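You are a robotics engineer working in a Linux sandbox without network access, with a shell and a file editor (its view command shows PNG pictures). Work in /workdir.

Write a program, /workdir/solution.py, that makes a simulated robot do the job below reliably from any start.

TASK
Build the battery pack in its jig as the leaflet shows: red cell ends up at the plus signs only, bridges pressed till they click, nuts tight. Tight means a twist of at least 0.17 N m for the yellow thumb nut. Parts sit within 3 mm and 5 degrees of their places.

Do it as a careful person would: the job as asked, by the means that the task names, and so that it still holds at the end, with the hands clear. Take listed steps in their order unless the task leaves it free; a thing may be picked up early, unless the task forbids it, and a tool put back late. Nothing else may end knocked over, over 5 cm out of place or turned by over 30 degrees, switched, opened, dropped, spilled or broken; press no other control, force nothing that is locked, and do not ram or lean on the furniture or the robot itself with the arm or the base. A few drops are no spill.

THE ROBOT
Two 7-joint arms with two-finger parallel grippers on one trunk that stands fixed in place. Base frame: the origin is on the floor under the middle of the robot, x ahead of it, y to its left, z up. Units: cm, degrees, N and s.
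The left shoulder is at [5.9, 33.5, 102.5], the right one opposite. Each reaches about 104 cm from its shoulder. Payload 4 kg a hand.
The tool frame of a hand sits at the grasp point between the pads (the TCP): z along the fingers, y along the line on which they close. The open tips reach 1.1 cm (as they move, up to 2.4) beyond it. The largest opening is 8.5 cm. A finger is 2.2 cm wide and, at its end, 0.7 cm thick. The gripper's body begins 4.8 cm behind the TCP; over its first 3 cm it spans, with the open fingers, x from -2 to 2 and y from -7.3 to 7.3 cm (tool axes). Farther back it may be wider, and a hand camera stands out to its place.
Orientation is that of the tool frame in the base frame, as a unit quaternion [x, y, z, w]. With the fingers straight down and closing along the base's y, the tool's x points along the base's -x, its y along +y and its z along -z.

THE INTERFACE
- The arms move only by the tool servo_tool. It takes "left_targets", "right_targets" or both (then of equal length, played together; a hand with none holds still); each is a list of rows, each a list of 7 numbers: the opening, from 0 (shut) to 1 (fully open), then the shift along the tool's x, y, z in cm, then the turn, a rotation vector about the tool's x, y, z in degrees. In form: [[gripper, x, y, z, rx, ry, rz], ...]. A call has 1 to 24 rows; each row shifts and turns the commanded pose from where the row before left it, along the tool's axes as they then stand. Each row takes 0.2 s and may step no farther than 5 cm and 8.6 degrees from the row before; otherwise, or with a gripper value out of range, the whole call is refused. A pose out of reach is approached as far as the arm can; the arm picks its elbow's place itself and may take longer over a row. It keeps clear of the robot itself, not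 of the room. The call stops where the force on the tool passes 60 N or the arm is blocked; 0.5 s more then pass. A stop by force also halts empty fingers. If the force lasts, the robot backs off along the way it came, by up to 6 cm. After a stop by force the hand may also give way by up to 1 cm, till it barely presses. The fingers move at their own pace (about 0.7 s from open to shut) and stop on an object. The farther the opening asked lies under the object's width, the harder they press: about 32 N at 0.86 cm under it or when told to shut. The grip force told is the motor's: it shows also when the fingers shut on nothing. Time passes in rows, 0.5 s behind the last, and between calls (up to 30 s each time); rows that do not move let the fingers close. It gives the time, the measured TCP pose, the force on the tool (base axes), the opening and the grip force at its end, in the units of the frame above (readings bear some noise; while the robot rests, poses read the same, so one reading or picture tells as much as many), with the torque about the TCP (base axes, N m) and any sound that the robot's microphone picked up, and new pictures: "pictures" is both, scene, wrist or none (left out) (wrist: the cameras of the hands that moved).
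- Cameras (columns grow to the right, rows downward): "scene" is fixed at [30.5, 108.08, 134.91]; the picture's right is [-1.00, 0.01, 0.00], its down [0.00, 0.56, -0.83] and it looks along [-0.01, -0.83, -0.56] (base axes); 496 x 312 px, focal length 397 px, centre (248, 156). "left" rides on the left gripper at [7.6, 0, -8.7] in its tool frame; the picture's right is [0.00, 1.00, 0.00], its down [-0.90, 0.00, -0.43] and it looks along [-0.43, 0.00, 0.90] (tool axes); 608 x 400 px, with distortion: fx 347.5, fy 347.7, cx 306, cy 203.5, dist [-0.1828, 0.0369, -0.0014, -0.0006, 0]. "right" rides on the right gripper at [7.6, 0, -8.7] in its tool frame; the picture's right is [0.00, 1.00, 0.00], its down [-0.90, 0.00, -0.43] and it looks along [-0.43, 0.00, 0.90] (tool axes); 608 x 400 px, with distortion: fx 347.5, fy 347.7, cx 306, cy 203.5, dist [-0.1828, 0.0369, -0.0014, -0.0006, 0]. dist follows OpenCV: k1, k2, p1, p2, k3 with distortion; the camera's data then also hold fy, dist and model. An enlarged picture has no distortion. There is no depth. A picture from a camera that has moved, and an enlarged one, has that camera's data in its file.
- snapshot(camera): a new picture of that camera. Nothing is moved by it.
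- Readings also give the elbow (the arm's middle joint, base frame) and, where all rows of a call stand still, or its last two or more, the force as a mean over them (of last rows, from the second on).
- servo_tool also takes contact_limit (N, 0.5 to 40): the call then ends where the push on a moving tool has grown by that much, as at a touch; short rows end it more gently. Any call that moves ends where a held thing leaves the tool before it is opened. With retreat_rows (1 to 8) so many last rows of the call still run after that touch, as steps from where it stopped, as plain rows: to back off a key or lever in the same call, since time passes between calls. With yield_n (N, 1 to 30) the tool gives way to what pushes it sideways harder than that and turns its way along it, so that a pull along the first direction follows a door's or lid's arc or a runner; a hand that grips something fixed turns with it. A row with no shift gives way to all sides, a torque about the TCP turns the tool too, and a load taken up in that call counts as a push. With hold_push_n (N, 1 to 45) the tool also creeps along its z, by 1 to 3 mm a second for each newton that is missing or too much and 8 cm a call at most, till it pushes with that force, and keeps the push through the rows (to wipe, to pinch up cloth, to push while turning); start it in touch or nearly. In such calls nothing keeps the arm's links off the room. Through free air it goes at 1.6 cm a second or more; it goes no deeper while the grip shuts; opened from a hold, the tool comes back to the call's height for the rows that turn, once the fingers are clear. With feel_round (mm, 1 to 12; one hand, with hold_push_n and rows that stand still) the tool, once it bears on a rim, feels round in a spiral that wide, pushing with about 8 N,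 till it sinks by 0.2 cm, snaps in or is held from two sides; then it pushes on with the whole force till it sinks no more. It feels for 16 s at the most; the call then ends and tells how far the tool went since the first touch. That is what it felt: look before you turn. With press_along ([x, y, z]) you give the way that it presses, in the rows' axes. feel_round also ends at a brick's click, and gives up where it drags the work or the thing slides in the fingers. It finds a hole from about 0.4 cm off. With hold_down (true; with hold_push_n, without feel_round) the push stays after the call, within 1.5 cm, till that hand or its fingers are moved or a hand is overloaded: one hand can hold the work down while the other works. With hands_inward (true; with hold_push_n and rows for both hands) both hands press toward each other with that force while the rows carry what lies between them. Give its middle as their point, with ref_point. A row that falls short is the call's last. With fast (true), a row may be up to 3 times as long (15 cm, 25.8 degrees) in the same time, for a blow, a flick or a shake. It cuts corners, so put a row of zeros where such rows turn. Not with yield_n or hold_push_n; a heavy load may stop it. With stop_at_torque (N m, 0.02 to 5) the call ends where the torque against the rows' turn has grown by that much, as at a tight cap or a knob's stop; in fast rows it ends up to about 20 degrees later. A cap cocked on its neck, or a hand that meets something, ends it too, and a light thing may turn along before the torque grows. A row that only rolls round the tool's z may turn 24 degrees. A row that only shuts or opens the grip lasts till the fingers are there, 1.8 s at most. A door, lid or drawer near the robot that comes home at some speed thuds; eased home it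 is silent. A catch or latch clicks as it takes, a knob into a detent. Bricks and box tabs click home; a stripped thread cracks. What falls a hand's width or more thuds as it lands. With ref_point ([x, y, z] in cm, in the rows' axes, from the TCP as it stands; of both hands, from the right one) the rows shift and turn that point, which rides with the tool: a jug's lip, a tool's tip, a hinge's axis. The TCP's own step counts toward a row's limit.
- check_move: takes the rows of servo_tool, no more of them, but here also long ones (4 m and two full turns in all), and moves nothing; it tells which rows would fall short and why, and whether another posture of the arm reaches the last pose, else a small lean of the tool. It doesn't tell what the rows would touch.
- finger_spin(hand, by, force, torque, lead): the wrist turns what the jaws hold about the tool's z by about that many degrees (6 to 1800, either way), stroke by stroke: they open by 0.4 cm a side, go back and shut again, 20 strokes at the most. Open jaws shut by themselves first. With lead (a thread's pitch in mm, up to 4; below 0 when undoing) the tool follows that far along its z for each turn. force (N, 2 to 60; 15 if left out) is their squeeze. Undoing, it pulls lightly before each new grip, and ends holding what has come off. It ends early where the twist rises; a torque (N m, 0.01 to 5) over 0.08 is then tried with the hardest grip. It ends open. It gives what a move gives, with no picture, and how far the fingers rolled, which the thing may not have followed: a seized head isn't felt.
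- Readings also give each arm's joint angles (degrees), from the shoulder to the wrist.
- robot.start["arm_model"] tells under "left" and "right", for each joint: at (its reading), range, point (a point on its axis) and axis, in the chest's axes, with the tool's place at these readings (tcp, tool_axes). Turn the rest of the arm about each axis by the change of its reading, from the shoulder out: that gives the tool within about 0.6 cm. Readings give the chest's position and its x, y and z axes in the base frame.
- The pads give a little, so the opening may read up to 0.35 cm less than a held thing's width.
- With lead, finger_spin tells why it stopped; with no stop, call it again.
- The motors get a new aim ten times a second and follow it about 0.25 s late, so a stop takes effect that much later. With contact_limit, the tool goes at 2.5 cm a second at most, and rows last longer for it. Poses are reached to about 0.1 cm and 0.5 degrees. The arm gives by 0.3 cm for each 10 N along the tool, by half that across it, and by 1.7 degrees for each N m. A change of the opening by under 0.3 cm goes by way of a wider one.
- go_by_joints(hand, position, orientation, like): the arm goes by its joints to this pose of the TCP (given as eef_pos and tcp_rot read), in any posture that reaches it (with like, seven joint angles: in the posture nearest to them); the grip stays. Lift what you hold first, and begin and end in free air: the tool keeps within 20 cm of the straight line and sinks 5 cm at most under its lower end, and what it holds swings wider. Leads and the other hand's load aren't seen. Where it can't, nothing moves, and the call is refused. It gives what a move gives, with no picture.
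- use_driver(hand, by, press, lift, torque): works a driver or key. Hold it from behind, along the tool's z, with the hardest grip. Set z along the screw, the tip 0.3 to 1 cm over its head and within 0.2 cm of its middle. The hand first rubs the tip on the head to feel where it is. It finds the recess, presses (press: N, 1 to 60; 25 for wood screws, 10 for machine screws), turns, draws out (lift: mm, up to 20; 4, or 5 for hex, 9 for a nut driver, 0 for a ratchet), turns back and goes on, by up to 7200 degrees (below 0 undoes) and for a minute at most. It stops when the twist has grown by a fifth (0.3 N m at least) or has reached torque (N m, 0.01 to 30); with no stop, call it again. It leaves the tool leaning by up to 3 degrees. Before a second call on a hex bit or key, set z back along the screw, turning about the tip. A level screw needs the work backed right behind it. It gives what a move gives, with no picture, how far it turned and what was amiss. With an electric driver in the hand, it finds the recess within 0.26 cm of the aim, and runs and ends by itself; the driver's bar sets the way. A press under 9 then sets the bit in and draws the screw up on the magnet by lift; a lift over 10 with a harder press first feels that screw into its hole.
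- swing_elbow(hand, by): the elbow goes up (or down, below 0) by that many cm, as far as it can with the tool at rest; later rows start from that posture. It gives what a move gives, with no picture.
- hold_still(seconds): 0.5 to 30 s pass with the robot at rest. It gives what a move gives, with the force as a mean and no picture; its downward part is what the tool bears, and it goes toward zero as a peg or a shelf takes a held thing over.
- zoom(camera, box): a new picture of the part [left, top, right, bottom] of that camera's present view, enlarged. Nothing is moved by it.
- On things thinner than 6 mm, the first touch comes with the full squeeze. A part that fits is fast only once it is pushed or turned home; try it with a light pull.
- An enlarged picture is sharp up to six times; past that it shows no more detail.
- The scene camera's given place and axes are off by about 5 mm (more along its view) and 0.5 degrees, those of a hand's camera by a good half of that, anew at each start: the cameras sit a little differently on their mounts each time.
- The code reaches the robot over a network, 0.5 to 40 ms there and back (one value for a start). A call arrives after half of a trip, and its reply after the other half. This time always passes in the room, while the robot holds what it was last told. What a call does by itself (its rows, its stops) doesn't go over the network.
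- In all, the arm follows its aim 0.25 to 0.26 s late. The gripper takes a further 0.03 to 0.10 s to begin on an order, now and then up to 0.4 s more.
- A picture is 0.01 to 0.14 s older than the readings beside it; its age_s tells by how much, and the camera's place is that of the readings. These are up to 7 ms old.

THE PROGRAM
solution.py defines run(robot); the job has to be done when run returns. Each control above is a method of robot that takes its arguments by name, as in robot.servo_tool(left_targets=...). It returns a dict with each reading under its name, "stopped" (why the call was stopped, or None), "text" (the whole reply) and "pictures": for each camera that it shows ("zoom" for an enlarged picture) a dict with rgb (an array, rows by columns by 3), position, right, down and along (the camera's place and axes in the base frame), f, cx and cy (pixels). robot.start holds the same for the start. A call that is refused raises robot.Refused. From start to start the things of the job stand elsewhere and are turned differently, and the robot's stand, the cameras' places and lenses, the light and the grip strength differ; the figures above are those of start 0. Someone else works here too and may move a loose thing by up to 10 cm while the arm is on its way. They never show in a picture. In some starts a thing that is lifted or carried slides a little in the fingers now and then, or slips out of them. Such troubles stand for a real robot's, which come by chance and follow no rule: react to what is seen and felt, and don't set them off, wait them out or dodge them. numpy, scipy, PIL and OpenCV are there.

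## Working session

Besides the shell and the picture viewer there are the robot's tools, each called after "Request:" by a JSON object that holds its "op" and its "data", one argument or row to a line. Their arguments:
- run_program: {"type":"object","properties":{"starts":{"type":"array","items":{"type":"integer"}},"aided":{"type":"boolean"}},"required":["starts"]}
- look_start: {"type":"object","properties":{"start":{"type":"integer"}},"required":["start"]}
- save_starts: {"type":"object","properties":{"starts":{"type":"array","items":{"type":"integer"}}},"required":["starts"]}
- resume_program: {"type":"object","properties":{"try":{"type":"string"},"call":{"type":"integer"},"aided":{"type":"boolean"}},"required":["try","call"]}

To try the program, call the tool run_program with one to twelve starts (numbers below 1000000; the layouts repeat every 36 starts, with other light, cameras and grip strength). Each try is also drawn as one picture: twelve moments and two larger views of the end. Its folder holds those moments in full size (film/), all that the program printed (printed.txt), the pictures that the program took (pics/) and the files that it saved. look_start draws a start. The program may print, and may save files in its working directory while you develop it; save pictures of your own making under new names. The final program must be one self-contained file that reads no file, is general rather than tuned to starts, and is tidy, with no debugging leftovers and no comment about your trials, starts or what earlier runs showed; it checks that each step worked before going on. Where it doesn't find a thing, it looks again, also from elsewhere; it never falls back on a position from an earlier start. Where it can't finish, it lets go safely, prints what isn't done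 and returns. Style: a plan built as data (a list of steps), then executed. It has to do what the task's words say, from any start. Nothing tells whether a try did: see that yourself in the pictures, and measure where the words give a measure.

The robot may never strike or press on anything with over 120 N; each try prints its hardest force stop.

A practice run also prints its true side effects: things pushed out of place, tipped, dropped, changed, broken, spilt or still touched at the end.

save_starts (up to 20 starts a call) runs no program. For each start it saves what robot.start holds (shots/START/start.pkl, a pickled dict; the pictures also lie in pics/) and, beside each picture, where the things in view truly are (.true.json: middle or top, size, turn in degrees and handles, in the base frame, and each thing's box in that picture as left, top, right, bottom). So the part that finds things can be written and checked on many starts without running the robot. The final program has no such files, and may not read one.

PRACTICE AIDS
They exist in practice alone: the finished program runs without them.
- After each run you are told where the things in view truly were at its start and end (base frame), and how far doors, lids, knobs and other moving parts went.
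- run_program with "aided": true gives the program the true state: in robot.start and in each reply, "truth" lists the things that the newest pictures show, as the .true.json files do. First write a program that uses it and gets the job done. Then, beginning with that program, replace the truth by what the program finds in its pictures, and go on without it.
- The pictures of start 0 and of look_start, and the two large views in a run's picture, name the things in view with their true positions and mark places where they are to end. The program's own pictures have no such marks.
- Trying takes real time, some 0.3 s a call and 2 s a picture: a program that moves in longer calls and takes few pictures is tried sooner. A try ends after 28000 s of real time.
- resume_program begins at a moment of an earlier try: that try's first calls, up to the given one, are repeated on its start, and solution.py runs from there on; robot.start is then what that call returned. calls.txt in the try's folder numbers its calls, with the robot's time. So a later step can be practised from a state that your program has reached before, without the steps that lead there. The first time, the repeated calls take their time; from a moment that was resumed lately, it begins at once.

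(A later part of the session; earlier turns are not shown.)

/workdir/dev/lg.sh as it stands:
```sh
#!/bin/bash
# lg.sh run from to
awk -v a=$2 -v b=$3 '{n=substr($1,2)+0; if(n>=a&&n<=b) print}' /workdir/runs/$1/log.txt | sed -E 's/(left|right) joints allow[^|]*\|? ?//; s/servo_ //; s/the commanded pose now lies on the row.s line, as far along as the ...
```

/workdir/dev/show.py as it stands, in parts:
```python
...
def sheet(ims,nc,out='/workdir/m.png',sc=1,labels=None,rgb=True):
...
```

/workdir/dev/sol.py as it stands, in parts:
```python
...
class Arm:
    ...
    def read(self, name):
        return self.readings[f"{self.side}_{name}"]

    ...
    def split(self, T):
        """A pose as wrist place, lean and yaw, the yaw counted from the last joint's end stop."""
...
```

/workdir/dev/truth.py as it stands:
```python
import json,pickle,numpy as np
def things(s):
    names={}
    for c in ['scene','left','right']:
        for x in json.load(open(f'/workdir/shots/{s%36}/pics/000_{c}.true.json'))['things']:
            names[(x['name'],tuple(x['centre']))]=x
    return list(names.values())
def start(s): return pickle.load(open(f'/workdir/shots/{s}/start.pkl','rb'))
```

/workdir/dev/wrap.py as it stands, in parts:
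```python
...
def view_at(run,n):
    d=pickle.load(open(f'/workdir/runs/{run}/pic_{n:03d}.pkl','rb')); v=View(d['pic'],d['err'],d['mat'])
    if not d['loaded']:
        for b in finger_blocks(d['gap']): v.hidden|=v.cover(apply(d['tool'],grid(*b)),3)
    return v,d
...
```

```bash
cd /workdir; cat src/30_arm.py src/10_math.py; cat dev/resumetest.py; cat dev/ed.py
```

```text
# ---------------------------------------------------------------- the arms

MAX_GAP = 8.5
ROW_CM, ROW_DEG, ROLL_DEG, MAX_ROWS = 4.5, 8.3, 23.0, 24
CARRYING_PACE = 0.6
FOLDED_REACH, LEAST_SHOULDER_ANGLE = 29.0, 11.0
ELBOW_DRIFT, OFF_THE_OTHER_ARM = 11.0, 22.0
PARK_JOINTS = [-46, 16, 0, 80, 0, 84, 0]
CAMERA_AT = np.array([7.6, 0.0, -8.7])
CAMERA_LOOKS = unit([-0.43, 0.0, 0.90])


class Arm:
    """One arm: what it can reach, and its moves as rows for the servo."""

    def __init__(self, robot, side):
        self.robot, self.side = robot, side
        self.readings = dict(robot.start)
        self.model = model = robot.start["arm_model"][side]
        self.chest = chest = pose(robot.start["chest position"], np.array(robot.start["chest axes"]).T)
        joints = apply(chest, model["point"])
        self.shoulder = np.array([*joints[0, :2], joints[1, 2]])
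        self.upper = np.linalg.norm(joints[3] - joints[1])
        self.fore = np.linalg.norm(joints[5] - joints[3])
        self.hand = np.linalg.norm(apply(chest, model["tcp"]) - joints[5])
        self.span = self.upper + self.fore - 0.6
        self.bend_limit = model["range"][5][1] - 4.0
        self.roll_sign = np.sign(np.dot(model["axis"][6], model["tool_axes"][2]))
        self.aim = self.tool
        self.opening = min(self.gap, MAX_GAP)
        self.camera_error = np.zeros(6)
        self.base = self.mat_colour = None
        self.load = None
        self.outward = np.sign(self.shoulder[1])
        self.park = pose((35, 64 * self.outward, 108), tool_turn(226 * self.outward))

    def read(self, name):
        return self.readings[f"{self.side}_{name}"]

    @property
    def tool(self):
        return pose(self.read("eef_pos"), Rotation.from_quat(self.read("tcp_rot")).as_matrix())

    @property
    def gap(self):
        return self.read("finger_gap")

    def wrist(self, T):
        return T[:3, 3] - self.hand * T[:3, 2]

    def elbow(self, T):
        """The elbow's highest place for this pose of the tool."""
        line = self.wrist(T) - self.shoulder
        length = np.clip(np.linalg.norm(line), 12.0, self.upper + self.fore - 1e-3)
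        along = (self.upper ** 2 - self.fore ** 2 + length ** 2) / (2 * length)
        line = unit(line)
        return self.shoulder + along * line + math.sqrt(self.upper ** 2 - along ** 2) * unit(UP - line[2] * line)

    def roll(self, T):
        """The last joint's angle about the tool's z: 0 with the camera away from the elbow."""
        forearm = T[:3, :3].T @ (self.wrist(T) - self.elbow(T))
        return -heading(forearm)

    def overreach(self, T):
        """How far the wrist is too far out from the shoulder, and how far too near to it or over it."""
        x, y, z = self.wrist(T) - self.shoulder
        elbow = self.upper * bearing(90 - LEAST_SHOULDER_ANGLE)
        farthest, folded, overhead = np.sqrt(np.maximum(
            [self.span ** 2 - z ** 2, FOLDED_REACH ** 2 - z ** 2, self.fore ** 2 - (z - elbow[1]) ** 2], 0))
        return math.hypot(x, y) - farthest, max(folded, elbow[0] + overhead) - math.hypot(x, y)

    def reaches(self, T, spare=0.0, roll_limit=152.0):
        wrist = self.wrist(T)
        too_far = np.linalg.norm(wrist - self.shoulder) > self.span - spare + 1e-6
        crowded = min(gap_xy(wrist * (1, -1, 1), own) for own in (self.shoulder, self.park[:3, 3])) < OFF_THE_OTHER_ARM
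        if too_far or crowded or self.overreach(T)[1] > 0.5 - 2 * min(spare, 0):
            return False
        bend = angle_between(wrist - self.elbow(T), T[:3, 2])
        return 8.0 < bend < self.bend_limit and abs(self.roll(T)) < roll_limit

    def way_to(self, T, start=None):
        """A rough measure of the way between two poses: 1 for half a metre, or for a third of a turn."""
        start = self.aim if start is None else start
        return gap_xy(T[:3, 3], start[:3, 3]) / 50 + abs(self.roll(T) - self.roll(start)) / 120

    def within_reach(self, T):
        """T, moved level toward the shoulder or away from it as far as the arm asks for."""
        far, near = np.maximum(self.overreach(T), 0)
        return shifted(T, (near - far) * unit((self.wrist(T) - self.shoulder) * (1, 1, 0)))

    def split(self, T):
        """A pose as wrist place, lean and yaw, the yaw counted from the last joint's end stop."""
        lean = swing(-UP, T[:3, 2])
        yaw = heading((rot(-lean) @ T[:3, :3] @ FINGERS_DOWN)[:, 0])
        wrist = self.wrist(T)
        stop = heading(wrist - self.shoulder)
        if T is self.aim:
            expected = 180.0 - self.roll_sign * self.read("joint angles")[6]
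        else:
            expected = 180.0 - self.roll(T)
        return np.array([*wrist, *lean, stop + expected + wrap(yaw - stop - expected)])

    def join(self, state):
        R = rot(state[3:6]) @ tool_turn(state[6])
        return pose(state[:3] + self.hand * R[:, 2], R)

    def route(self, corners):
        """Poses a row apart through the corners; the wrist goes straight and never winds up."""
        states, pace = [self.split(T) for T in corners], CARRYING_PACE if self.load else 1.0
        legs = []
        for a, b in zip(states, states[1:]):
            way = max(np.linalg.norm(self.join(b)[:3, 3] - self.join(a)[:3, 3]) / ROW_CM,
                      np.linalg.norm((b - a)[:3]) / (1.5 * ROW_CM))
            legs.append((a, b, way / pace, np.linalg.norm((b - a)[3:]) / ROW_DEG))
        poses = []
        for a, b, way, turn in legs:
            rows = max(way, turn)
            if rows < 0.01:
                continue
            ease = min(0.5 / rows, 0.5) if way > 0.4 else 0.0
            shares = np.linspace(ease / 2, 1 - ease / 2, math.ceil(rows) + 1)
            poses += [self.within_reach(self.join(a + s * (b - a))) for s in shares if 0 < s < 1] + [self.join(b)]
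        return poses

    def rows(self, poses, gap):
        rows, last = [], self.aim
        for T in poses:
            step = inverse(last) @ T
            turn = rotvec(step[:3, :3])
            rolls = np.abs(step[:3, 3]).max() < 1e-6 and np.abs(turn[:2]).max() < 1e-6
            count = max(1, math.ceil(np.linalg.norm(step[:3, 3]) / (ROW_CM + 0.4)),
                        math.ceil(np.linalg.norm(turn) / (ROLL_DEG if rolls else ROW_DEG + 0.25)))
            for i in range(count):
                shift = rot(-turn * i / count) @ step[:3, 3] / count
                rows.append([round(float(v), 5) + 0.0 for v in (gap / MAX_GAP, *shift, *(turn / count))])
            last = T
        return rows

    def note(self, reply):
        self.readings.update(reply)
        return reply

    def follow(self, poses, gap=None, **options):
        """Go through the poses. Gives the last reply, with all that was heard in its text."""
        self.opening = self.opening if gap is None else gap
        rows, texts = self.rows(poses, self.opening), []
        for first in range(0, len(rows), MAX_ROWS):
            reply = self.note(self.robot.servo_tool(
                **{f"{self.side}_targets": rows[first:first + MAX_ROWS]}, **options))
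            texts.append(reply["text"])
            if reply["stopped"]:
                break
        reply["text"] = "\n".join(texts)
        if "is now the measured one" in reply["text"] or "out of reach" in reply["text"]:
            self.aim = self.tool
        elif reply["stopped"] or "hold_push_n" in options:
            nearest = min(poses, key=lambda T: np.linalg.norm(T[:3] - self.tool[:3]))
            self.aim = self.tool if "stop_at_torque" in options else pose(self.tool[:3, 3], nearest[:3, :3])
        else:
            self.aim = between(poses[-1], self.tool, 0.7)
        if self.load and self.opening == 0 and ("left the tool" in reply["text"] or self.gap < 0.8):
            shape, self.load = self.load.shape, None
            raise Dropped(shape, self.tool[:3, 3])
        return reply

    def go(self, *corners, gap=None):
        reply = self.follow(self.route([self.aim, *corners]) or corners[-1:], gap)
        miss = np.linalg.norm((self.tool - corners[-1])[:3, 3])
        if reply["stopped"] or miss > 2 or turn_between(self.tool, corners[-1]) > 5:
            raise FellShort(self, corners[-1], reply["stopped"] or "out of reach")

    def slide(self, T, step=1.5, **options):
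        return self.follow(line(self.aim, T, step), **options)

    def tool_at(self, angles):
        """The tool's pose at these joint angles."""
        T = pose(self.model["tcp"], np.transpose(self.model["tool_axes"]))
        for joint in reversed(range(len(angles))):
            at, axis, point = (np.array(self.model[name][joint]) for name in ("at", "axis", "point"))
            T = turned(T, axis * (angles[joint] - at), point)
        return self.chest @ T

    def by_joints(self, T, **posture):
        self.note(self.robot.go_by_joints(hand=self.side, position=T[:3, 3].tolist(),
                                          orientation=Rotation.from_matrix(T[:3, :3]).as_quat().tolist(), **posture))
        self.aim = self.tool

    def unwind(self):
        """Rise, go to the parking place by the joints, and there turn them step by step into the usual posture."""
        self.slide(self.within_reach(shifted(self.aim, UP * max((self.park - self.aim)[2, 3], 0))), 4.0)
        try:
            self.by_joints(self.park, like=PARK_JOINTS)
        except self.robot.Refused:
            self.by_joints(self.park)
            for angles in np.linspace(self.read("joint angles"), PARK_JOINTS, 7)[1:]:
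                self.by_joints(self.tool_at(angles), like=angles.tolist())

    def keep_posture(self):
        """Unwind a shoulder or wrist that has flipped over, and swing a drifted elbow back up."""
        _, shoulder, _, _, _, wrist, _ = self.read("joint angles")
        with suppress(self.robot.Refused):
            if min(shoulder, wrist) < 0:
                self.unwind()
            elif np.linalg.norm(self.read("elbow") - self.elbow(self.tool)) > ELBOW_DRIFT:
                self.note(self.robot.swing_elbow(hand=self.side, by=30))
                self.aim = self.tool

    def grip(self, gap):
        return self.follow([self.aim], gap)

    def hold(self, T):
        """Note that the load is at this pose; the pads keep it in their middle."""
        self.load.pose = inverse(self.tool) @ T
        self.load.pose[1, 3] = 0.0

    def viewpoint(self, target, yaw, distance, pitch=0.0):
        """The tool's pose from which the hand's camera has the target in its middle."""
        R = tool_turn(yaw, pitch)
        return pose(target - R @ (CAMERA_AT + distance * CAMERA_LOOKS), R)

# ---------------------------------------------------------------- poses

UP = np.array([0.0, 0.0, 1.0])
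FINGERS_DOWN = np.diag([-1.0, 1.0, -1.0])


class Trouble(Exception):
    """A step did not go as planned; it may be tried again."""


class Dropped(Trouble):
    """A part has fallen near some place."""

    def __init__(self, shape, place, how="slipped out of the fingers"):
        super().__init__(f"the {shape.name} {how}")
        self.shape, self.place = shape, place


class FellShort(Trouble):
    """An arm did not get to where it was sent."""

    def __init__(self, arm, goal, why):
        super().__init__(f"the {arm.side} hand fell short: {why}")
        self.arm, self.goal = arm, goal


def unit(v):
    v = np.asarray(v, float)
    return v / np.maximum(np.linalg.norm(v, axis=-1, keepdims=True), 1e-9)


def rot(vector):
    """The matrix of a rotation vector in degrees."""
    return cv2.Rodrigues(np.radians(np.asarray(vector, float)))[0]


def rotvec(matrix):
    return Rotation.from_matrix(matrix).as_rotvec(degrees=True)


def pose(place=(0, 0, 0), turn=np.eye(3)):
    T = np.eye(4)
    T[:3, :3], T[:3, 3] = turn, place
    return T


def flat(x, y, z, yaw=0.0):
    return pose((x, y, z), rot(UP * yaw))


def shifted(T, by):
    return pose(T[:3, 3] + by, T[:3, :3])


def inverse(T):
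    return pose(-T[:3, :3].T @ T[:3, 3], T[:3, :3].T)


def apply(T, points):
    return np.asarray(points, float) @ T[:3, :3].T + T[:3, 3]


def turned(T, vector, about):
    """T turned by a rotation vector about a point, both in the base frame."""
    R = rot(vector)
    return pose(about + R @ (T[:3, 3] - about), R @ T[:3, :3])


def heading(v):
    return math.degrees(math.atan2(v[1], v[0]))


def bearing(degrees):
    return np.array([math.cos(math.radians(degrees)), math.sin(math.radians(degrees)), 0.0])


def wrap(angle, period=360.0):
    return (angle + period / 2) % period - period / 2


def angle_between(a, b):
    return math.degrees(math.acos(np.clip(unit(a) @ unit(b), -1, 1)))


def turn_between(A, B):
    return math.degrees(math.acos(np.clip((np.sum(A[:3, :3] * B[:3, :3]) - 1) / 2, -1, 1)))


def between(A, B, share):
    vector = rotvec(B[:3, :3] @ A[:3, :3].T)
    return pose(A[:3, 3] + (B - A)[:3, 3] * share, rot(vector * share) @ A[:3, :3])


def line(A, B, step, turn=4.0):
    """Poses from A to B, without A, at most a step and a turn apart."""
    count = max(math.ceil(np.linalg.norm((B - A)[:3, 3]) / step), math.ceil(turn_between(A, B) / turn), 1)
    return [between(A, B, (i + 1) / count) for i in range(count)]


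def swing(a, b):
    """The shortest rotation vector that takes direction a to direction b."""
    return unit(np.cross(a, b)) * angle_between(a, b)


def gap_xy(a, b):
    return float(np.hypot(a[0] - b[0], a[1] - b[1]))


def upright(T):
    """Whether its z points up or down rather than sideways."""
    return abs(T[2, 2]) > 0.7


def squared(T):
    """T, turned by the least that makes one of its axes stand plumb."""
    axis = T[:3, np.abs(T[2, :3]).argmax()]
    return turned(T, swing(axis * np.sign(axis[2]), UP), T[:3, 3])


def tool_turn(yaw, pitch=0.0):
    """Fingers down, the camera opposite to yaw; a pitch above 0 lifts the camera's side."""
    return rot(UP * yaw) @ FINGERS_DOWN @ rot((0, pitch, 0))
import sys; sys.path.insert(0,'/workdir/dev')
from wrap import *
def go(robot,path,i,shape=None,more=None):
    f=dev_resume(robot,path,i); px=f.robot
    sol.print=lambda *a: px.log('PRINT',*a)
    for a in f.arms: a.note(robot.start)
    low=min(f.arms,key=lambda a:a.aim[2,3])
    f.recover(Dropped(shape,low.aim[:3,3]) if shape else FellShort(f.way.arm,f.way.arm.aim,'test'))
    ok=sol.persist(f,PLAN[i].action,PLAN[i]); print(ok)
    if more: print(sol.persist(f,PLAN[more].action,PLAN[more]))
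    sol.persist(f,Fitter.withdraw)
def edit(path,*pairs):
    path='/workdir/src/'+path+'.py' if '/' not in path else path
    s=open(path).read()
    for a,b in pairs:
        if isinstance(a,tuple):
            i=s.index(a[0]); j=s.index(a[1],i) if a[1] else len(s); s=s[:i]+b+s[j:]
        else:
            assert s.count(a)==1,(path,a,s.count(a)); s=s.replace(a,b)
    open(path,'w').write(s)
```

```bash
cd /workdir; dev/lg.sh 040_start167 300 345 M 260 | grep -v 'snapshot' | cut -c1-210; echo; dev/lg.sh 034_start172 462 512 M | grep -E 'put|take|LOAD|PRINT|SEAT' | cut -c1-210
```

```text
[301 455s] LOAD slid nut pitch 0 fit [-0. 0.03 0.15] turn 0.0 e 0.82 true None None
[301 455s] LOAD full nut pitch 0 fit [-0.11 0.02 0.29] turn 4.9 e 0.91 true None None
[302 456s] put l 3 {cl: 4} [67.01,2.7,88.86] F [0.3,0.5,0.6] M [-0.02,0.02,0.0] g 2.21 28.3 
[303 457s] put l 2 {cl: 4} [67.03,2.7,88.48] F [0.4,0.0,0.0] M [0.04,-0.01,0.02] g 2.21 27.6 
[304 459s] put l 7 {cl: 4} [66.96,2.62,87.89] F [1.0,-0.5,0.8] M [-0.01,0.01,-0.01] g 2.21 28.0 stopped in row 5 : TOUCH; 
[305 460s] let_go>grip l 1 [67.02,2.72,87.86] F [-0.1,-0.2,0.0] M [0.0,0.01,0.0] g 3.26 0.0 
[306 461s] let_go l 3 [67.05,2.78,89.87] F [0.7,-0.1,-0.8] M [0.01,0.03,0.0] g 3.26 0.0 
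[308 462s] SEATED 0.41 [ 0.16 0.1 -0.41]
[309 466s] seated>views_round>view_at>travel l 15 [64.08,0.61,99.11] F [-0.4,-0.5,-0.6] M [0.01,-0.01,-0.02] g 8.53 0.0 
[311 467s] SEATED 0.35 [-0.1 -0.18 -0.5 ]
[312 470s] seated>views_round>view_at>travel l 12 [67.05,0.97,99.52] F [0.1,0.1,0.1] M [0.03,-0.01,0.05] g 8.53 0.0 
[314 471s] SEATED 0.39 [-0.06 -0.21 -0.19]
[315 473s] seated>views_round>view_at>travel l 10 [68.45,4.05,99.48] F [0.4,0.4,-0.4] M [0.02,0.01,0.0] g 8.53 0.1 
[317 474s] SEATED 0.52 [-0.3 -0.28 0.43]
[318 477s] seated>views_round>view_at>travel l 12 [66.61,6.27,99.02] F [-1.2,0.1,0.0] M [0.03,-0.03,0.01] g 8.53 0.1 
[320 478s] SEATED 0.60 [-0.32 -0.21 0.35]
[320 478s] PRINT Trouble: the nut did not stay in its place.
[320 478s] TROUBLE the nut did not stay in its place
[321 481s] recover r hold_s 0 {seconds: 2} [34.66,-63.98,107.79] F [0.0,-0.7,0.6] M [-0.02,-0.01,0.0] g 5.05 0.1 
[322 485s] recover>hunt>tour>view_at>travel l 16 [69.61,1.41,99.21] F [0.7,-1.4,0.6] M [0.02,-0.03,-0.03] g 8.53 0.0 
[325 490s] recover>hunt>examine>views_round>view_at>travel l 15 [59.5,1.15,88.73] F [0.5,-0.3,-0.1] M [0.01,0.05,-0.02] g 8.53 0.0 
[328 494s] recover>hunt>examine>views_round>view_at>travel l 12 [63.24,0.92,88.75] F [-0.3,-0.9,1.3] M [-0.01,0.0,0.02] g 8.53 0.0 
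[331 497s] recover>hunt>examine>views_round>view_at>travel l 10 [64.75,3.9,88.71] F [0.1,0.2,0.0] M [0.0,0.02,-0.01] g 8.53 0.1 
[334 501s] recover>hunt>examine>views_round>view_at>travel l 12 [61.94,6.63,88.84] F [0.5,0.2,-0.1] M [-0.02,0.0,0.01] g 8.53 0.0 
[336 502s] AFTER DROP nut [67.05 2.72 85.37] [] lacks 0
[337 512s] approach>travel l 5 [65.88,1.9,92.77] F [0.5,-0.1,0.5] M [0.01,0.04,-0.02] g 3.48 0.0 
[340 515s] approach l 3 {cl: 6} [65.91,1.96,88.79] F [-0.5,-0.1,0.0] M [0.03,-0.03,0.03] g 3.48 0.0 
[343 517s] take l 2 [65.95,2.0,88.24] F [-0.3,0.0,-0.1] M [0.01,0.01,0.03] g 3.48 0.0 
[344 518s] take l 4 {cl: 4} [65.96,2.05,86.73] F [0.4,0.3,0.1] M [0.02,0.03,0.0] g 3.48 0.0 
[345 520s] take>grip l 1 [65.93,2.02,86.74] F [-0.1,-0.7,0.9] M [-0.05,0.03,-0.02] g 2.25 27.7 

[464 705s] take r 2 [62.22,-12.36,78.38] F [-0.8,0.4,-0.1] M [-0.03,-0.02,0.0] g 3.56 0.0 
[465 706s] take r 4 {cl: 4} [62.25,-12.49,76.95] F [-0.3,-0.9,-0.8] M [0.03,0.03,0.0] g 3.56 0.1 
[466 707s] take>grip r 1 [62.23,-12.44,77.0] F [0.2,-0.5,-0.6] M [-0.01,0.01,-0.02] g 2.28 42.6 
[467 708s] take r 3 [62.24,-12.39,79.48] F [-0.1,-0.2,0.1] M [0.0,0.04,0.02] g 2.28 43.0 
[468 711s] put>travel r 11 [56.04,-8.52,89.85] F [0.0,0.7,0.3] M [-0.01,-0.01,0.0] g 2.28 42.1 
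[470 712s] put>check_grip snapshot right pic 87
[470 712s] LOAD slid nut pitch 0 fit [0. 0.07 0.42] turn 0.0 e 0.88 true None None
[470 712s] LOAD full nut pitch 0 fit [-0.01 0.08 0.44] turn -0.7 e 0.88 true None None
[471 714s] put r 4 {cl: 4} [56.07,-8.5,88.2] F [0.2,0.3,-0.6] M [0.03,0.01,0.02] g 2.28 42.9 
[472 715s] put r 2 {cl: 4} [55.97,-8.48,87.82] F [-1.6,-0.1,2.4] M [0.02,0.03,0.0] g 2.28 42.8 
[473 716s] put r 7 {cl: 4} [55.97,-8.53,87.82] F [0.6,0.0,0.4] M [-0.01,0.01,0.02] g 2.28 42.5 stopped in row 3 : TOUCH; 
[474 721s] put r 3 {hold_push_n: 8,feel_round: 3} [55.9,-8.26,87.31] F [-0.8,-1.1,0.5] M [0.0,-0.02,-0.02] g 2.28 42.6 the right tool went since the first touch: [-0.11,0.26,-0.51] | stopped in row 3 : it sank 
[475 722s] put r 2 [56.04,-8.62,88.34] F [0.2,-0.3,0.5] M [0.01,-0.02,-0.03] g 2.28 42.9 
[477 723s] put>check_grip snapshot right pic 88
[477 723s] LOAD slid nut pitch 0 fit [-0. 0.06 -0.04] turn 0.0 e 0.84 true None None
[477 723s] LOAD full nut pitch 0 fit [-0.03 0.07 0.05] turn -1.6 e 0.84 true None None
[478 723s] put r 1 {cl: 4} [56.06,-8.57,88.2] F [0.2,-0.4,-0.3] M [0.04,0.02,-0.01] g 2.28 42.5 
[479 724s] put r 2 {cl: 4} [56.02,-8.57,87.82] F [-0.6,0.5,2.0] M [0.01,0.02,0.0] g 2.28 43.0 
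[480 725s] put r 7 {cl: 4} [56.03,-8.58,87.83] F [0.0,-0.6,1.2] M [0.03,0.02,-0.01] g 2.28 42.7 stopped in row 3 : TOUCH; 
[481 730s] put r 3 {hold_push_n: 8,feel_round: 3} [55.91,-8.29,87.3] F [-0.3,0.0,1.0] M [0.06,-0.04,0.01] g 2.28 42.7 the right tool went since the first touch: [-0.12,0.27,-0.5] | stopped in row 3 : it sank an
[482 731s] put r 2 [56.07,-8.61,88.35] F [1.0,-0.4,0.4] M [-0.01,0.08,-0.05] g 2.28 42.9 
[484 732s] put>check_grip snapshot right pic 89
[484 732s] LOAD slid nut pitch 0 fit [-0. 0.02 -0.01] turn 0.0 e 0.88 true None None
[484 732s] LOAD full nut pitch 0 fit [ 0.02 0.02 -0.04] turn -0.6 e 0.88 true None None
[485 732s] put r 1 {cl: 4} [55.98,-8.57,88.19] F [0.2,0.5,0.2] M [-0.01,0.03,0.02] g 2.28 42.7 
[486 733s] put r 2 {cl: 4} [56.02,-8.52,87.8] F [-0.6,0.2,0.9] M [0.0,-0.02,0.01] g 2.28 42.8 
[487 734s] put r 7 {cl: 4} [56.01,-8.53,87.8] F [-0.7,-0.4,0.3] M [0.0,0.0,0.01] g 2.28 42.3 stopped in row 2 : TOUCH; 
[488 739s] put r 3 {hold_push_n: 8,feel_round: 3} [55.92,-8.33,87.29] F [-1.1,0.4,-0.5] M [-0.02,0.0,-0.02] g 2.28 42.5 the right tool went since the first touch: [-0.1,0.19,-0.51] | stopped in row 3 : it sank 
[489 740s] put r 2 [56.04,-8.62,88.38] F [0.2,-0.2,-0.7] M [-0.03,0.01,0.01] g 2.28 43.2 
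[489 740s] PRINT Trouble: the nut wont go home.
[491 746s] recover>set_aside>put>travel r 12 [52.18,-16.18,79.01] F [0.2,0.9,-0.2] M [0.02,0.01,-0.01] g 2.28 42.4 
[493 747s] recover>set_aside>put>check_grip snapshot right pic 90
[493 747s] LOAD slid nut pitch 0 fit [-0. 0.03 -0.08] turn 0.0 e 0.83 true None None
[493 747s] LOAD full nut pitch 0 fit [ 0.07 0.03 -0.2 ] turn 0.2 e 0.93 true None None
[494 748s] recover>set_aside>put r 3 {cl: 4} [51.98,-16.08,77.69] F [0.6,0.0,0.2] M [0.02,0.0,-0.03] g 2.28 42.7 
[495 749s] recover>set_aside>put r 2 {cl: 4} [52.12,-16.16,77.34] F [0.0,-0.3,0.0] M [0.01,0.01,0.02] g 2.28 42.9 
[496 751s] recover>set_aside>put r 10 {cl: 4} [52.04,-16.12,76.9] F [0.2,-0.7,-0.2] M [0.01,0.0,0.02] g 2.28 42.7 stopped in row 4 : TOUCH; 
[505 760s] take r 2 [52.13,-16.17,78.45] F [0.2,0.0,-0.6] M [0.02,-0.03,-0.01] g 3.57 0.0 
[506 761s] take r 4 {cl: 4} [52.21,-16.11,76.96] F [-0.3,0.0,-0.6] M [-0.02,-0.01,-0.03] g 3.57 0.1 
[507 762s] take>grip r 1 [52.21,-16.11,76.96] F [-0.8,-0.4,-0.2] M [-0.01,-0.04,0.0] g 2.24 42.8 
[508 763s] take r 3 [52.16,-16.17,79.51] F [0.0,-0.5,-0.4] M [0.01,0.01,0.02] g 2.24 42.6 
[509 767s] put>travel r 12 [55.83,-8.34,89.7] F [-0.7,-0.3,-0.3] M [0.01,0.0,-0.02] g 2.24 42.9 
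[511 768s] put>check_grip snapshot right pic 93
[511 768s] LOAD slid nut pitch 0 fit [-0. 0.05 -0.1 ] turn 0.0 e 0.84 true None None
[511 768s] LOAD full nut pitch 0 fit [-0.09 0.06 0.04] turn -1.0 e 0.84 true None None
[512 769s] put r 3 {cl: 4} [55.98,-8.37,88.63] F [0.3,0.0,-0.2] M [0.01,0.01,0.03] g 2.24 42.6 
```

```bash
cd /workdir; dev/lg.sh 040_start167 285 301 M 260 | cut -c1-210; dev/lg.sh 040_start167 345 360 M 260 | cut -c1-210; dev/lg.sh 034_start172 512 520 M | cut -c1-210; cat > /tmp/v.py <<'E'
import sys; sys.path.insert(0,'/workdir/dev')
from wrap import *; from show import sheet
ims=[];lab=[]
for run,ns in (('040_start167',(294,301,308,311,320,350)),('034_start172',(463,470,477,484,511,518))):
  for n in ns:
    try: v,d=view_at(run,n)
    except Exception as e: print(n,'none'); continue
    ims.append(v.rgb[110:350,186:426]); lab.append(n)
sheet(ims,6,labels=lab,sc=1.2)
E
python /tmp/v.py
```

```text
[285 430s] let_go r 3 [61.58,-2.9,87.35] F [0.5,0.4,-0.2] M [-0.02,-0.01,0.02] g 5.05 0.0 
[287 431s] snapshot right pic 60
[287 431s] SEATED 0.86 [ 0.12 -0.03 0.05]
[287 431s] DONE 10 real 469 [[27,53,-2,56,2,72,16],[-9,21,55,83,-17,86,18]]
[288 436s] approach>travel>travel r 18 [34.64,-63.99,107.84] F [-0.5,0.3,0.1] M [-0.02,-0.01,0.01] g 5.05 0.0 
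[289 441s] approach>travel l 22 [45.78,-13.66,82.97] F [-0.4,0.7,-0.1] M [0.0,0.01,-0.02] g 3.48 0.1 
[291 442s] approach>follow_part>look snapshot left pic 61
[292 444s] approach l 3 {cl: 6} [45.72,-13.74,79.02] F [0.0,-0.9,0.4] M [0.03,0.04,-0.01] g 3.48 0.1 
[294 445s] approach>follow_part>look snapshot left pic 62
[295 446s] take l 2 [45.78,-13.62,78.38] F [-0.7,0.6,-0.3] M [-0.02,-0.02,0.03] g 3.48 0.1 
[296 448s] take l 4 {cl: 4} [45.8,-13.6,77.14] F [0.7,0.5,0.2] M [-0.02,0.04,0.0] g 3.48 0.0 
[297 449s] take>grip l 1 [45.79,-13.59,77.02] F [0.3,0.9,-0.2] M [-0.02,0.02,0.03] g 2.21 27.0 
[298 450s] take l 3 [45.74,-13.6,79.61] F [-0.2,1.4,0.2] M [0.03,0.0,-0.03] g 2.21 27.8 
[299 454s] put>travel l 18 [67.07,2.86,90.11] F [0.4,0.1,-0.3] M [-0.01,-0.01,0.01] g 2.21 27.2 
[301 455s] put>check_grip snapshot left pic 63
[301 455s] LOAD slid nut pitch 0 fit [-0. 0.03 0.15] turn 0.0 e 0.82 true None None
[301 455s] LOAD full nut pitch 0 fit [-0.11 0.02 0.29] turn 4.9 e 0.91 true None None
[345 520s] take>grip l 1 [65.93,2.02,86.74] F [-0.1,-0.7,0.9] M [-0.05,0.03,-0.02] g 2.25 27.7 
[346 521s] take l 3 [65.94,2.08,89.23] F [-0.2,-1.0,-0.1] M [-0.02,-0.01,0.0] g 2.25 28.0 
[347 526s] put>travel l 24 [67.96,12.0,79.33] F [0.0,0.1,0.4] M [0.02,0.01,0.04] g 2.25 27.9 
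[349 527s] put>check_grip snapshot left pic 76
[349 527s] LOAD slid nut pitch 0 fit [-0. 0.05 -0.09] turn -0.0 e 0.98 true None None
[349 527s] LOAD full nut pitch 0 fit [ 0.03 0.06 -0.15] turn 1.8 e 0.97 true None None
[350 528s] put l 3 {cl: 4} [68.01,12.03,78.2] F [0.1,0.5,0.2] M [0.0,-0.01,-0.01] g 2.25 27.8 
[351 529s] put l 2 {cl: 4} [68.05,11.98,77.77] F [0.5,-0.1,0.7] M [-0.01,0.01,0.02] g 2.25 27.8 
[352 531s] put l 10 {cl: 4} [68.02,11.96,76.95] F [0.2,1.2,-0.1] M [-0.02,0.02,0.01] g 2.25 27.7 stopped in row 6 : TOUCH; 
[353 532s] let_go>grip l 1 [68.02,11.96,76.94] F [-0.6,-1.0,-0.3] M [0.01,0.02,0.01] g 3.35 0.2 
[354 533s] let_go l 3 [68.11,11.93,79.03] F [0.6,0.4,0.0] M [-0.03,0.0,0.03] g 3.35 0.0 
[355 543s] approach>travel l 24 [65.75,15.91,83.76] F [-0.3,1.1,0.1] M [0.04,0.02,-0.01] g 3.52 0.0 
[356 545s] approach>travel l 8 [64.96,17.08,81.92] F [0.5,0.2,-0.3] M [0.01,-0.06,0.01] g 3.52 0.0 
[358 546s] approach>follow_part>look snapshot left pic 77
[359 548s] approach l 3 {cl: 6} [66.32,14.89,78.82] F [-0.4,0.3,-0.6] M [-0.03,0.01,0.0] g 3.52 0.1 
[512 769s] put r 3 {cl: 4} [55.98,-8.37,88.63] F [0.3,0.0,-0.2] M [0.01,0.01,0.03] g 2.24 42.6 
[513 770s] put r 2 {cl: 4} [55.98,-8.38,88.17] F [-0.4,-0.2,0.0] M [0.02,0.01,0.03] g 2.24 42.5 
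[514 771s] put r 7 {cl: 4} [55.99,-8.36,87.85] F [-1.5,0.7,0.6] M [0.01,-0.03,0.01] g 2.24 42.4 stopped in row 4 : TOUCH; 
[515 788s] put r 3 {hold_push_n: 8,feel_round: 3} [55.5,-8.1,87.38] F [4.8,-0.9,9.6] M [-0.03,-0.25,-0.26] g 2.24 42.7 the right tool went since the first touch: [-0.45,0.29,0.02]
[516 790s] let_go>grip r 1 [55.5,-8.11,87.37] F [0.5,0.7,0.0] M [-0.01,0.0,-0.02] g 3.34 0.1 
[517 791s] let_go r 3 [55.04,-7.99,88.77] F [-0.3,-0.1,0.3] M [0.0,-0.01,-0.01] g 3.34 0.2 
[519 792s] snapshot right pic 94
[519 792s] SEATED 0.90 [-0.03 0.04 0.11]
[520 796s] travel r 12 [55.78,-8.44,90.54] F [0.1,-0.8,-0.2] M [-0.02,0.01,-0.02] g 3.49 0.0 
350 none
518 none
```

View /workdir/m.png

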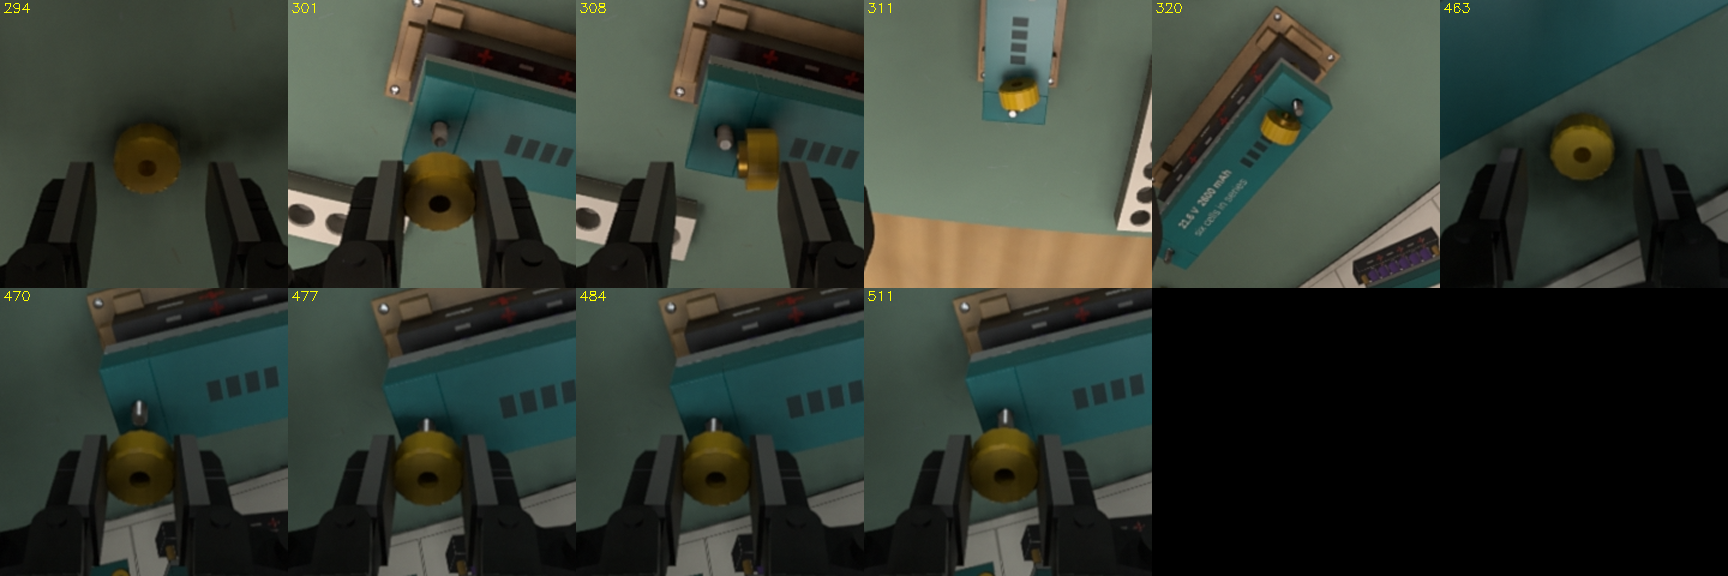

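```bash
cd /workdir; cat > /tmp/s.py <<'E'
import re,glob,sys
import numpy as np
shape=sys.argv[1]; rise=float(sys.argv[2])
P=lambda x: np.array(eval(re.search(r'(\[[-\d.]+, [-\d.]+, [-\d.]+\]) F',x).group(1)))
rows=[]
for f in sorted(glob.glob('runs/0[34][0-9]_start*/log.txt')+glob.glob('runs/02[37]_start*/log.txt')):
    L=open(f).read().split('\n')
    for i,l in enumerate(L):
        if 'LOAD slid '+shape in l and 'put>travel' in L[i-2] and 'set_aside' not in L[i-2]:
            j=max((k for k in range(i) if 'take>grip' in L[k]),default=None)
            if j is None: continue
            out=[]
            for x in L[i+2:i+9]:
                if 'let_go' in x or 'check_grip' in x or 'PRINT' in x: break
                out.append(x)
            if len(out)<3 or P(out[2])[2]<82: continue
            g=P(L[j]); pre=P(L[j-1])
            if g[2]>80: continue
            fit=np.array(re.search(r'fit \[(.*?)\]',l).group(1).split(),float)
            full=np.array(re.search(r'fit \[(.*?)\]',L[i+1]).group(1).split(),float)
            pitch=int(re.search(r'pitch (\d+)',l).group(1))
            felt=[(round(P(x)[2]-g[2]-rise,2),(P(x)-P(out[2]))[:2].round(2)) for x in out[3:] if 'feel_round' in x]
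            rows.append((round(P(out[2])[2]-g[2]-rise,2),f[5:17],l.split()[0],'p',pitch,'pre-grip dz',round(pre[2]-g[2],2),'slid',fit[2],'full',full,felt))
rows.sort(key=lambda r:r[0])
print(len(rows)); print(np.array([r[0] for r in rows]))
print('slid',np.sort([r[8] for r in rows]))
for r in rows:
    if r[0]>0.15 or r[0]<-0.2 or r[-1] or abs(r[8])>0.25: print(*r)
E
python /tmp/s.py nut 10.4; python /tmp/s.py bridge 7.65 | head -30
```

```text
77
[-0.07 -0.07 -0.06 -0.05 -0.05 -0.05 -0.04 -0.04 -0.04 -0.04 -0.04 -0.03
 -0.03 -0.03 -0.03 -0.03 -0.03 -0.03 -0.03 -0.03 -0.03 -0.03 -0.02 -0.02
 -0.02 -0.02 -0.02 -0.02 -0.02 -0.02 -0.02 -0.02 -0.02 -0.02 -0.01 -0.01
 -0.01 -0.01 -0.01 -0.01 -0.01 -0.01 -0.01 -0.01  0.    0.    0.    0.
 -0.    0.   -0.    0.    0.    0.01  0.01  0.02  0.32  0.38  0.39  0.39
  0.4   0.42  0.42  0.44  0.45  0.46  0.47  0.47  0.48  0.48  0.49  0.49
  0.49  0.5   0.5   0.52  0.55]
slid [-0.2  -0.18 -0.18 -0.16 -0.14 -0.13 -0.12 -0.1  -0.09 -0.08 -0.07 -0.07
 -0.07 -0.07 -0.07 -0.06 -0.05 -0.05 -0.04 -0.04 -0.03 -0.03 -0.03 -0.01
 -0.01 -0.01 -0.01 -0.01 -0.01  0.    0.    0.    0.    0.    0.    0.01
  0.01  0.01  0.02  0.02  0.02  0.02  0.03  0.03  0.03  0.03  0.03  0.03
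  0.04  0.04  0.04  0.04  0.05  0.05  0.05  0.05  0.05  0.05  0.06  0.06
  0.06  0.06  0.06  0.06  0.06  0.07  0.07  0.07  0.08  0.09  0.1   0.11
  0.11  0.11  0.11  0.15  0.42]
0.32 040_start205 [349 p 7 pre-grip dz 0.0 slid 0.0 full [-0.1   0.02  0.13] []
0.38 027_start124 [577 p 0 pre-grip dz -0.02 slid 0.06 full [-0.03 -0.01  0.1 ] [(np.float64(-0.21), array([-0.2 , -0.01]))]
0.39 023_start122 [432 p 0 pre-grip dz 0.0 slid -0.0 full [-0.07  0.08  0.11] [(np.float64(-0.14), array([-0.23, -0.14]))]
0.39 040_start193 [387 p 0 pre-grip dz -0.04 slid -0.14 full [-0.16 -0.01  0.07] [(np.float64(-0.1), array([-0.1 , -0.14]))]
0.4 034_start144 [410 p 1 pre-grip dz -0.12 slid -0.09 full [-0.09 -0.    0.01] [(np.float64(-0.08), array([-0.36, -0.05]))]
0.42 034_start172 [470 p 0 pre-grip dz -0.05 slid 0.42 full [-0.01  0.08  0.44] [(np.float64(-0.09), array([-0.07,  0.27]))]
0.42 034_start176 [299 p 0 pre-grip dz 0.0 slid 0.04 full [-0.11  0.06  0.17] [(np.float64(-0.02), array([ 0.08, -0.17]))]
0.44 023_start104 [457 p 0 pre-grip dz 0.03 slid 0.06 full [-0.08  0.07  0.16] [(np.float64(-0.14), array([0.03, 0.06]))]
0.45 027_start117 [439 p 0 pre-grip dz -0.01 slid -0.01 full [-0.08 -0.04  0.1 ] [(np.float64(-0.04), array([-0.13, -0.05]))]
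0.46 023_start107 [435 p 0 pre-grip dz 0.0 slid 0.05 full [-0.13  0.05  0.21] [(np.float64(-0.05), array([0.04, 0.18]))]
0.47 023_start118 [551 p 0 pre-grip dz -0.14 slid -0.18 full [-0.13 -0.01 -0.02] [(np.float64(-0.05), array([-0.09,  0.25]))]
0.47 040_start167 [301 p 0 pre-grip dz 0.12 slid 0.15 full [-0.11  0.02  0.29] []
0.48 027_start108 [407 p 0 pre-grip dz 0.0 slid 0.08 full [-0.07  0.03  0.16] [(np.float64(-0.03), array([ 0.18, -0.02]))]
0.48 040_start173 [455 p 0 pre-grip dz 0.0 slid 0.11 full [-0.   -0.04  0.1 ] [(np.float64(-0.07), array([-0.04,  0.18]))]
0.49 023_start107 [457 p 0 pre-grip dz -0.03 slid 0.01 full [-0.08 -0.    0.09] [(np.float64(-0.08), array([0.04, 0.03]))]
0.49 034_start172 [511 p 0 pre-grip dz 0.0 slid -0.1 full [-0.09  0.06  0.04] [(np.float64(0.02), array([-0.49,  0.26]))]
0.49 034_start177 [318 p 0 pre-grip dz 0.0 slid 0.05 full [-0.07  0.04  0.14] [(np.float64(-0.02), array([0.17, 0.2 ]))]
0.5 023_start127 [595 p 0 pre-grip dz -0.03 slid -0.12 full [-0.04  0.01 -0.02] [(np.float64(-0.59), array([0.02, 0.06]))]
0.5 040_start158 [447 p 0 pre-grip dz -0.02 slid -0.06 full [-0.09 -0.04  0.05] [(np.float64(-0.02), array([-0.21,  0.02]))]
0.52 027_start117 [509 p 0 pre-grip dz 0.01 slid -0.05 full [-0.11 -0.05  0.09] [(np.float64(-0.02), array([ 0.06, -0.25]))]
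0.55 040_start150 [548 p 0 pre-grip dz 0.0 slid -0.0 full [-0.1   0.03  0.13] [(np.float64(-0.03), array([-0.27,  0.28]))]
139
[-0.12 -0.1  -0.1  -0.09 -0.08 -0.08 -0.07 -0.06 -0.06 -0.06 -0.05 -0.05
 -0.05 -0.05 -0.05 -0.05 -0.05 -0.05 -0.04 -0.04 -0.04 -0.04 -0.04 -0.04
 -0.04 -0.04 -0.04 -0.04 -0.04 -0.04 -0.04 -0.04 -0.04 -0.04 -0.04 -0.04
 -0.04 -0.03 -0.03 -0.03 -0.03 -0.03 -0.03 -0.03 -0.03 -0.03 -0.03 -0.03
 -0.03 -0.03 -0.03 -0.03 -0.03 -0.02 -0.02 -0.02 -0.02 -0.02 -0.02 -0.02
 -0.02 -0.02 -0.02 -0.02 -0.02 -0.02 -0.02 -0.02 -0.02 -0.02 -0.02 -0.02
 -0.02 -0.02 -0.02 -0.02 -0.02 -0.02 -0.02 -0.02 -0.01 -0.01 -0.01 -0.01
 -0.01 -0.01 -0.01 -0.01 -0.01 -0.01 -0.01 -0.01 -0.01 -0.01 -0.01 -0.01
 -0.01 -0.01 -0.01 -0.01 -0.01 -0.    0.    0.   -0.    0.01  0.01  0.01
  0.01  0.02  0.04  0.04  0.06  0.13  0.16  0.16  0.17  0.17  0.17  0.18
  0.18  0.18  0.18  0.18  0.19  0.2   0.2   0.21  0.21  0.22  0.23  0.24
  0.35  0.36  0.37  0.39  0.5   0.53  0.62]
slid [-0.28 -0.28 -0.21 -0.21 -0.19 -0.18 -0.18 -0.18 -0.18 -0.16 -0.15 -0.14
 -0.14 -0.13 -0.12 -0.12 -0.12 -0.12 -0.11 -0.1  -0.1  -0.1  -0.1  -0.08
 -0.08 -0.08 -0.08 -0.07 -0.06 -0.06 -0.06 -0.06 -0.05 -0.05 -0.04 -0.04
 -0.04 -0.04 -0.04 -0.04 -0.04 -0.03 -0.03 -0.03 -0.03 -0.03 -0.03 -0.02
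 -0.02 -0.02 -0.02 -0.02 -0.02 -0.02 -0.01 -0.01 -0.01 -0.01 -0.01 -0.01
 -0.01 -0.   -0.    0.   -0.   -0.   -0.   -0.   -0.   -0.   -0.    0.
  0.01  0.01  0.01  0.01  0.01  0.01  0.02  0.02  0.02  0.02  0.02  0.02
  0.02  0.02  0.02  0.02  0.02  0.02  0.03  0.03  0.03  0.03  0.03  0.04
  0.04  0.04  0.04  0.04  0.04  0.04  0.04  0.04  0.04  0.05  0.05  0.05
  0.05  0.05  0.05  0.05  0.06  0.06  0.06  0.07  0.07  0.07  0.07  0.08
  0.09  0.09  0.09  0.09  0.09  0.1   0.11  0.11  0.11  0.12  0.12  0.13
  0.14  0.15  0.15  0.15  0.16  0.2   0.2 ]
0.13 040_start150 [353 p 7 pre-grip dz 0.0 slid -0.28 full [-0.1  -0.   -0.09] []
0.16 023_start106 [435 p 7 pre-grip dz 0.05 slid 0.03 full [-0.13  0.03  0.24] []
0.16 023_start127 [345 p 1 pre-grip dz 0.0 slid 0.12 full [-0.01  0.07  0.13] []
0.17 027_start110 [311 p 0 pre-grip dz 0.0 slid -0.1 full [-0.02 -0.03 -0.04] []
0.17 027_start117 [381 p 0 pre-grip dz -0.09 slid -0.06 full [-0.08 -0.09  0.1 ] []
```

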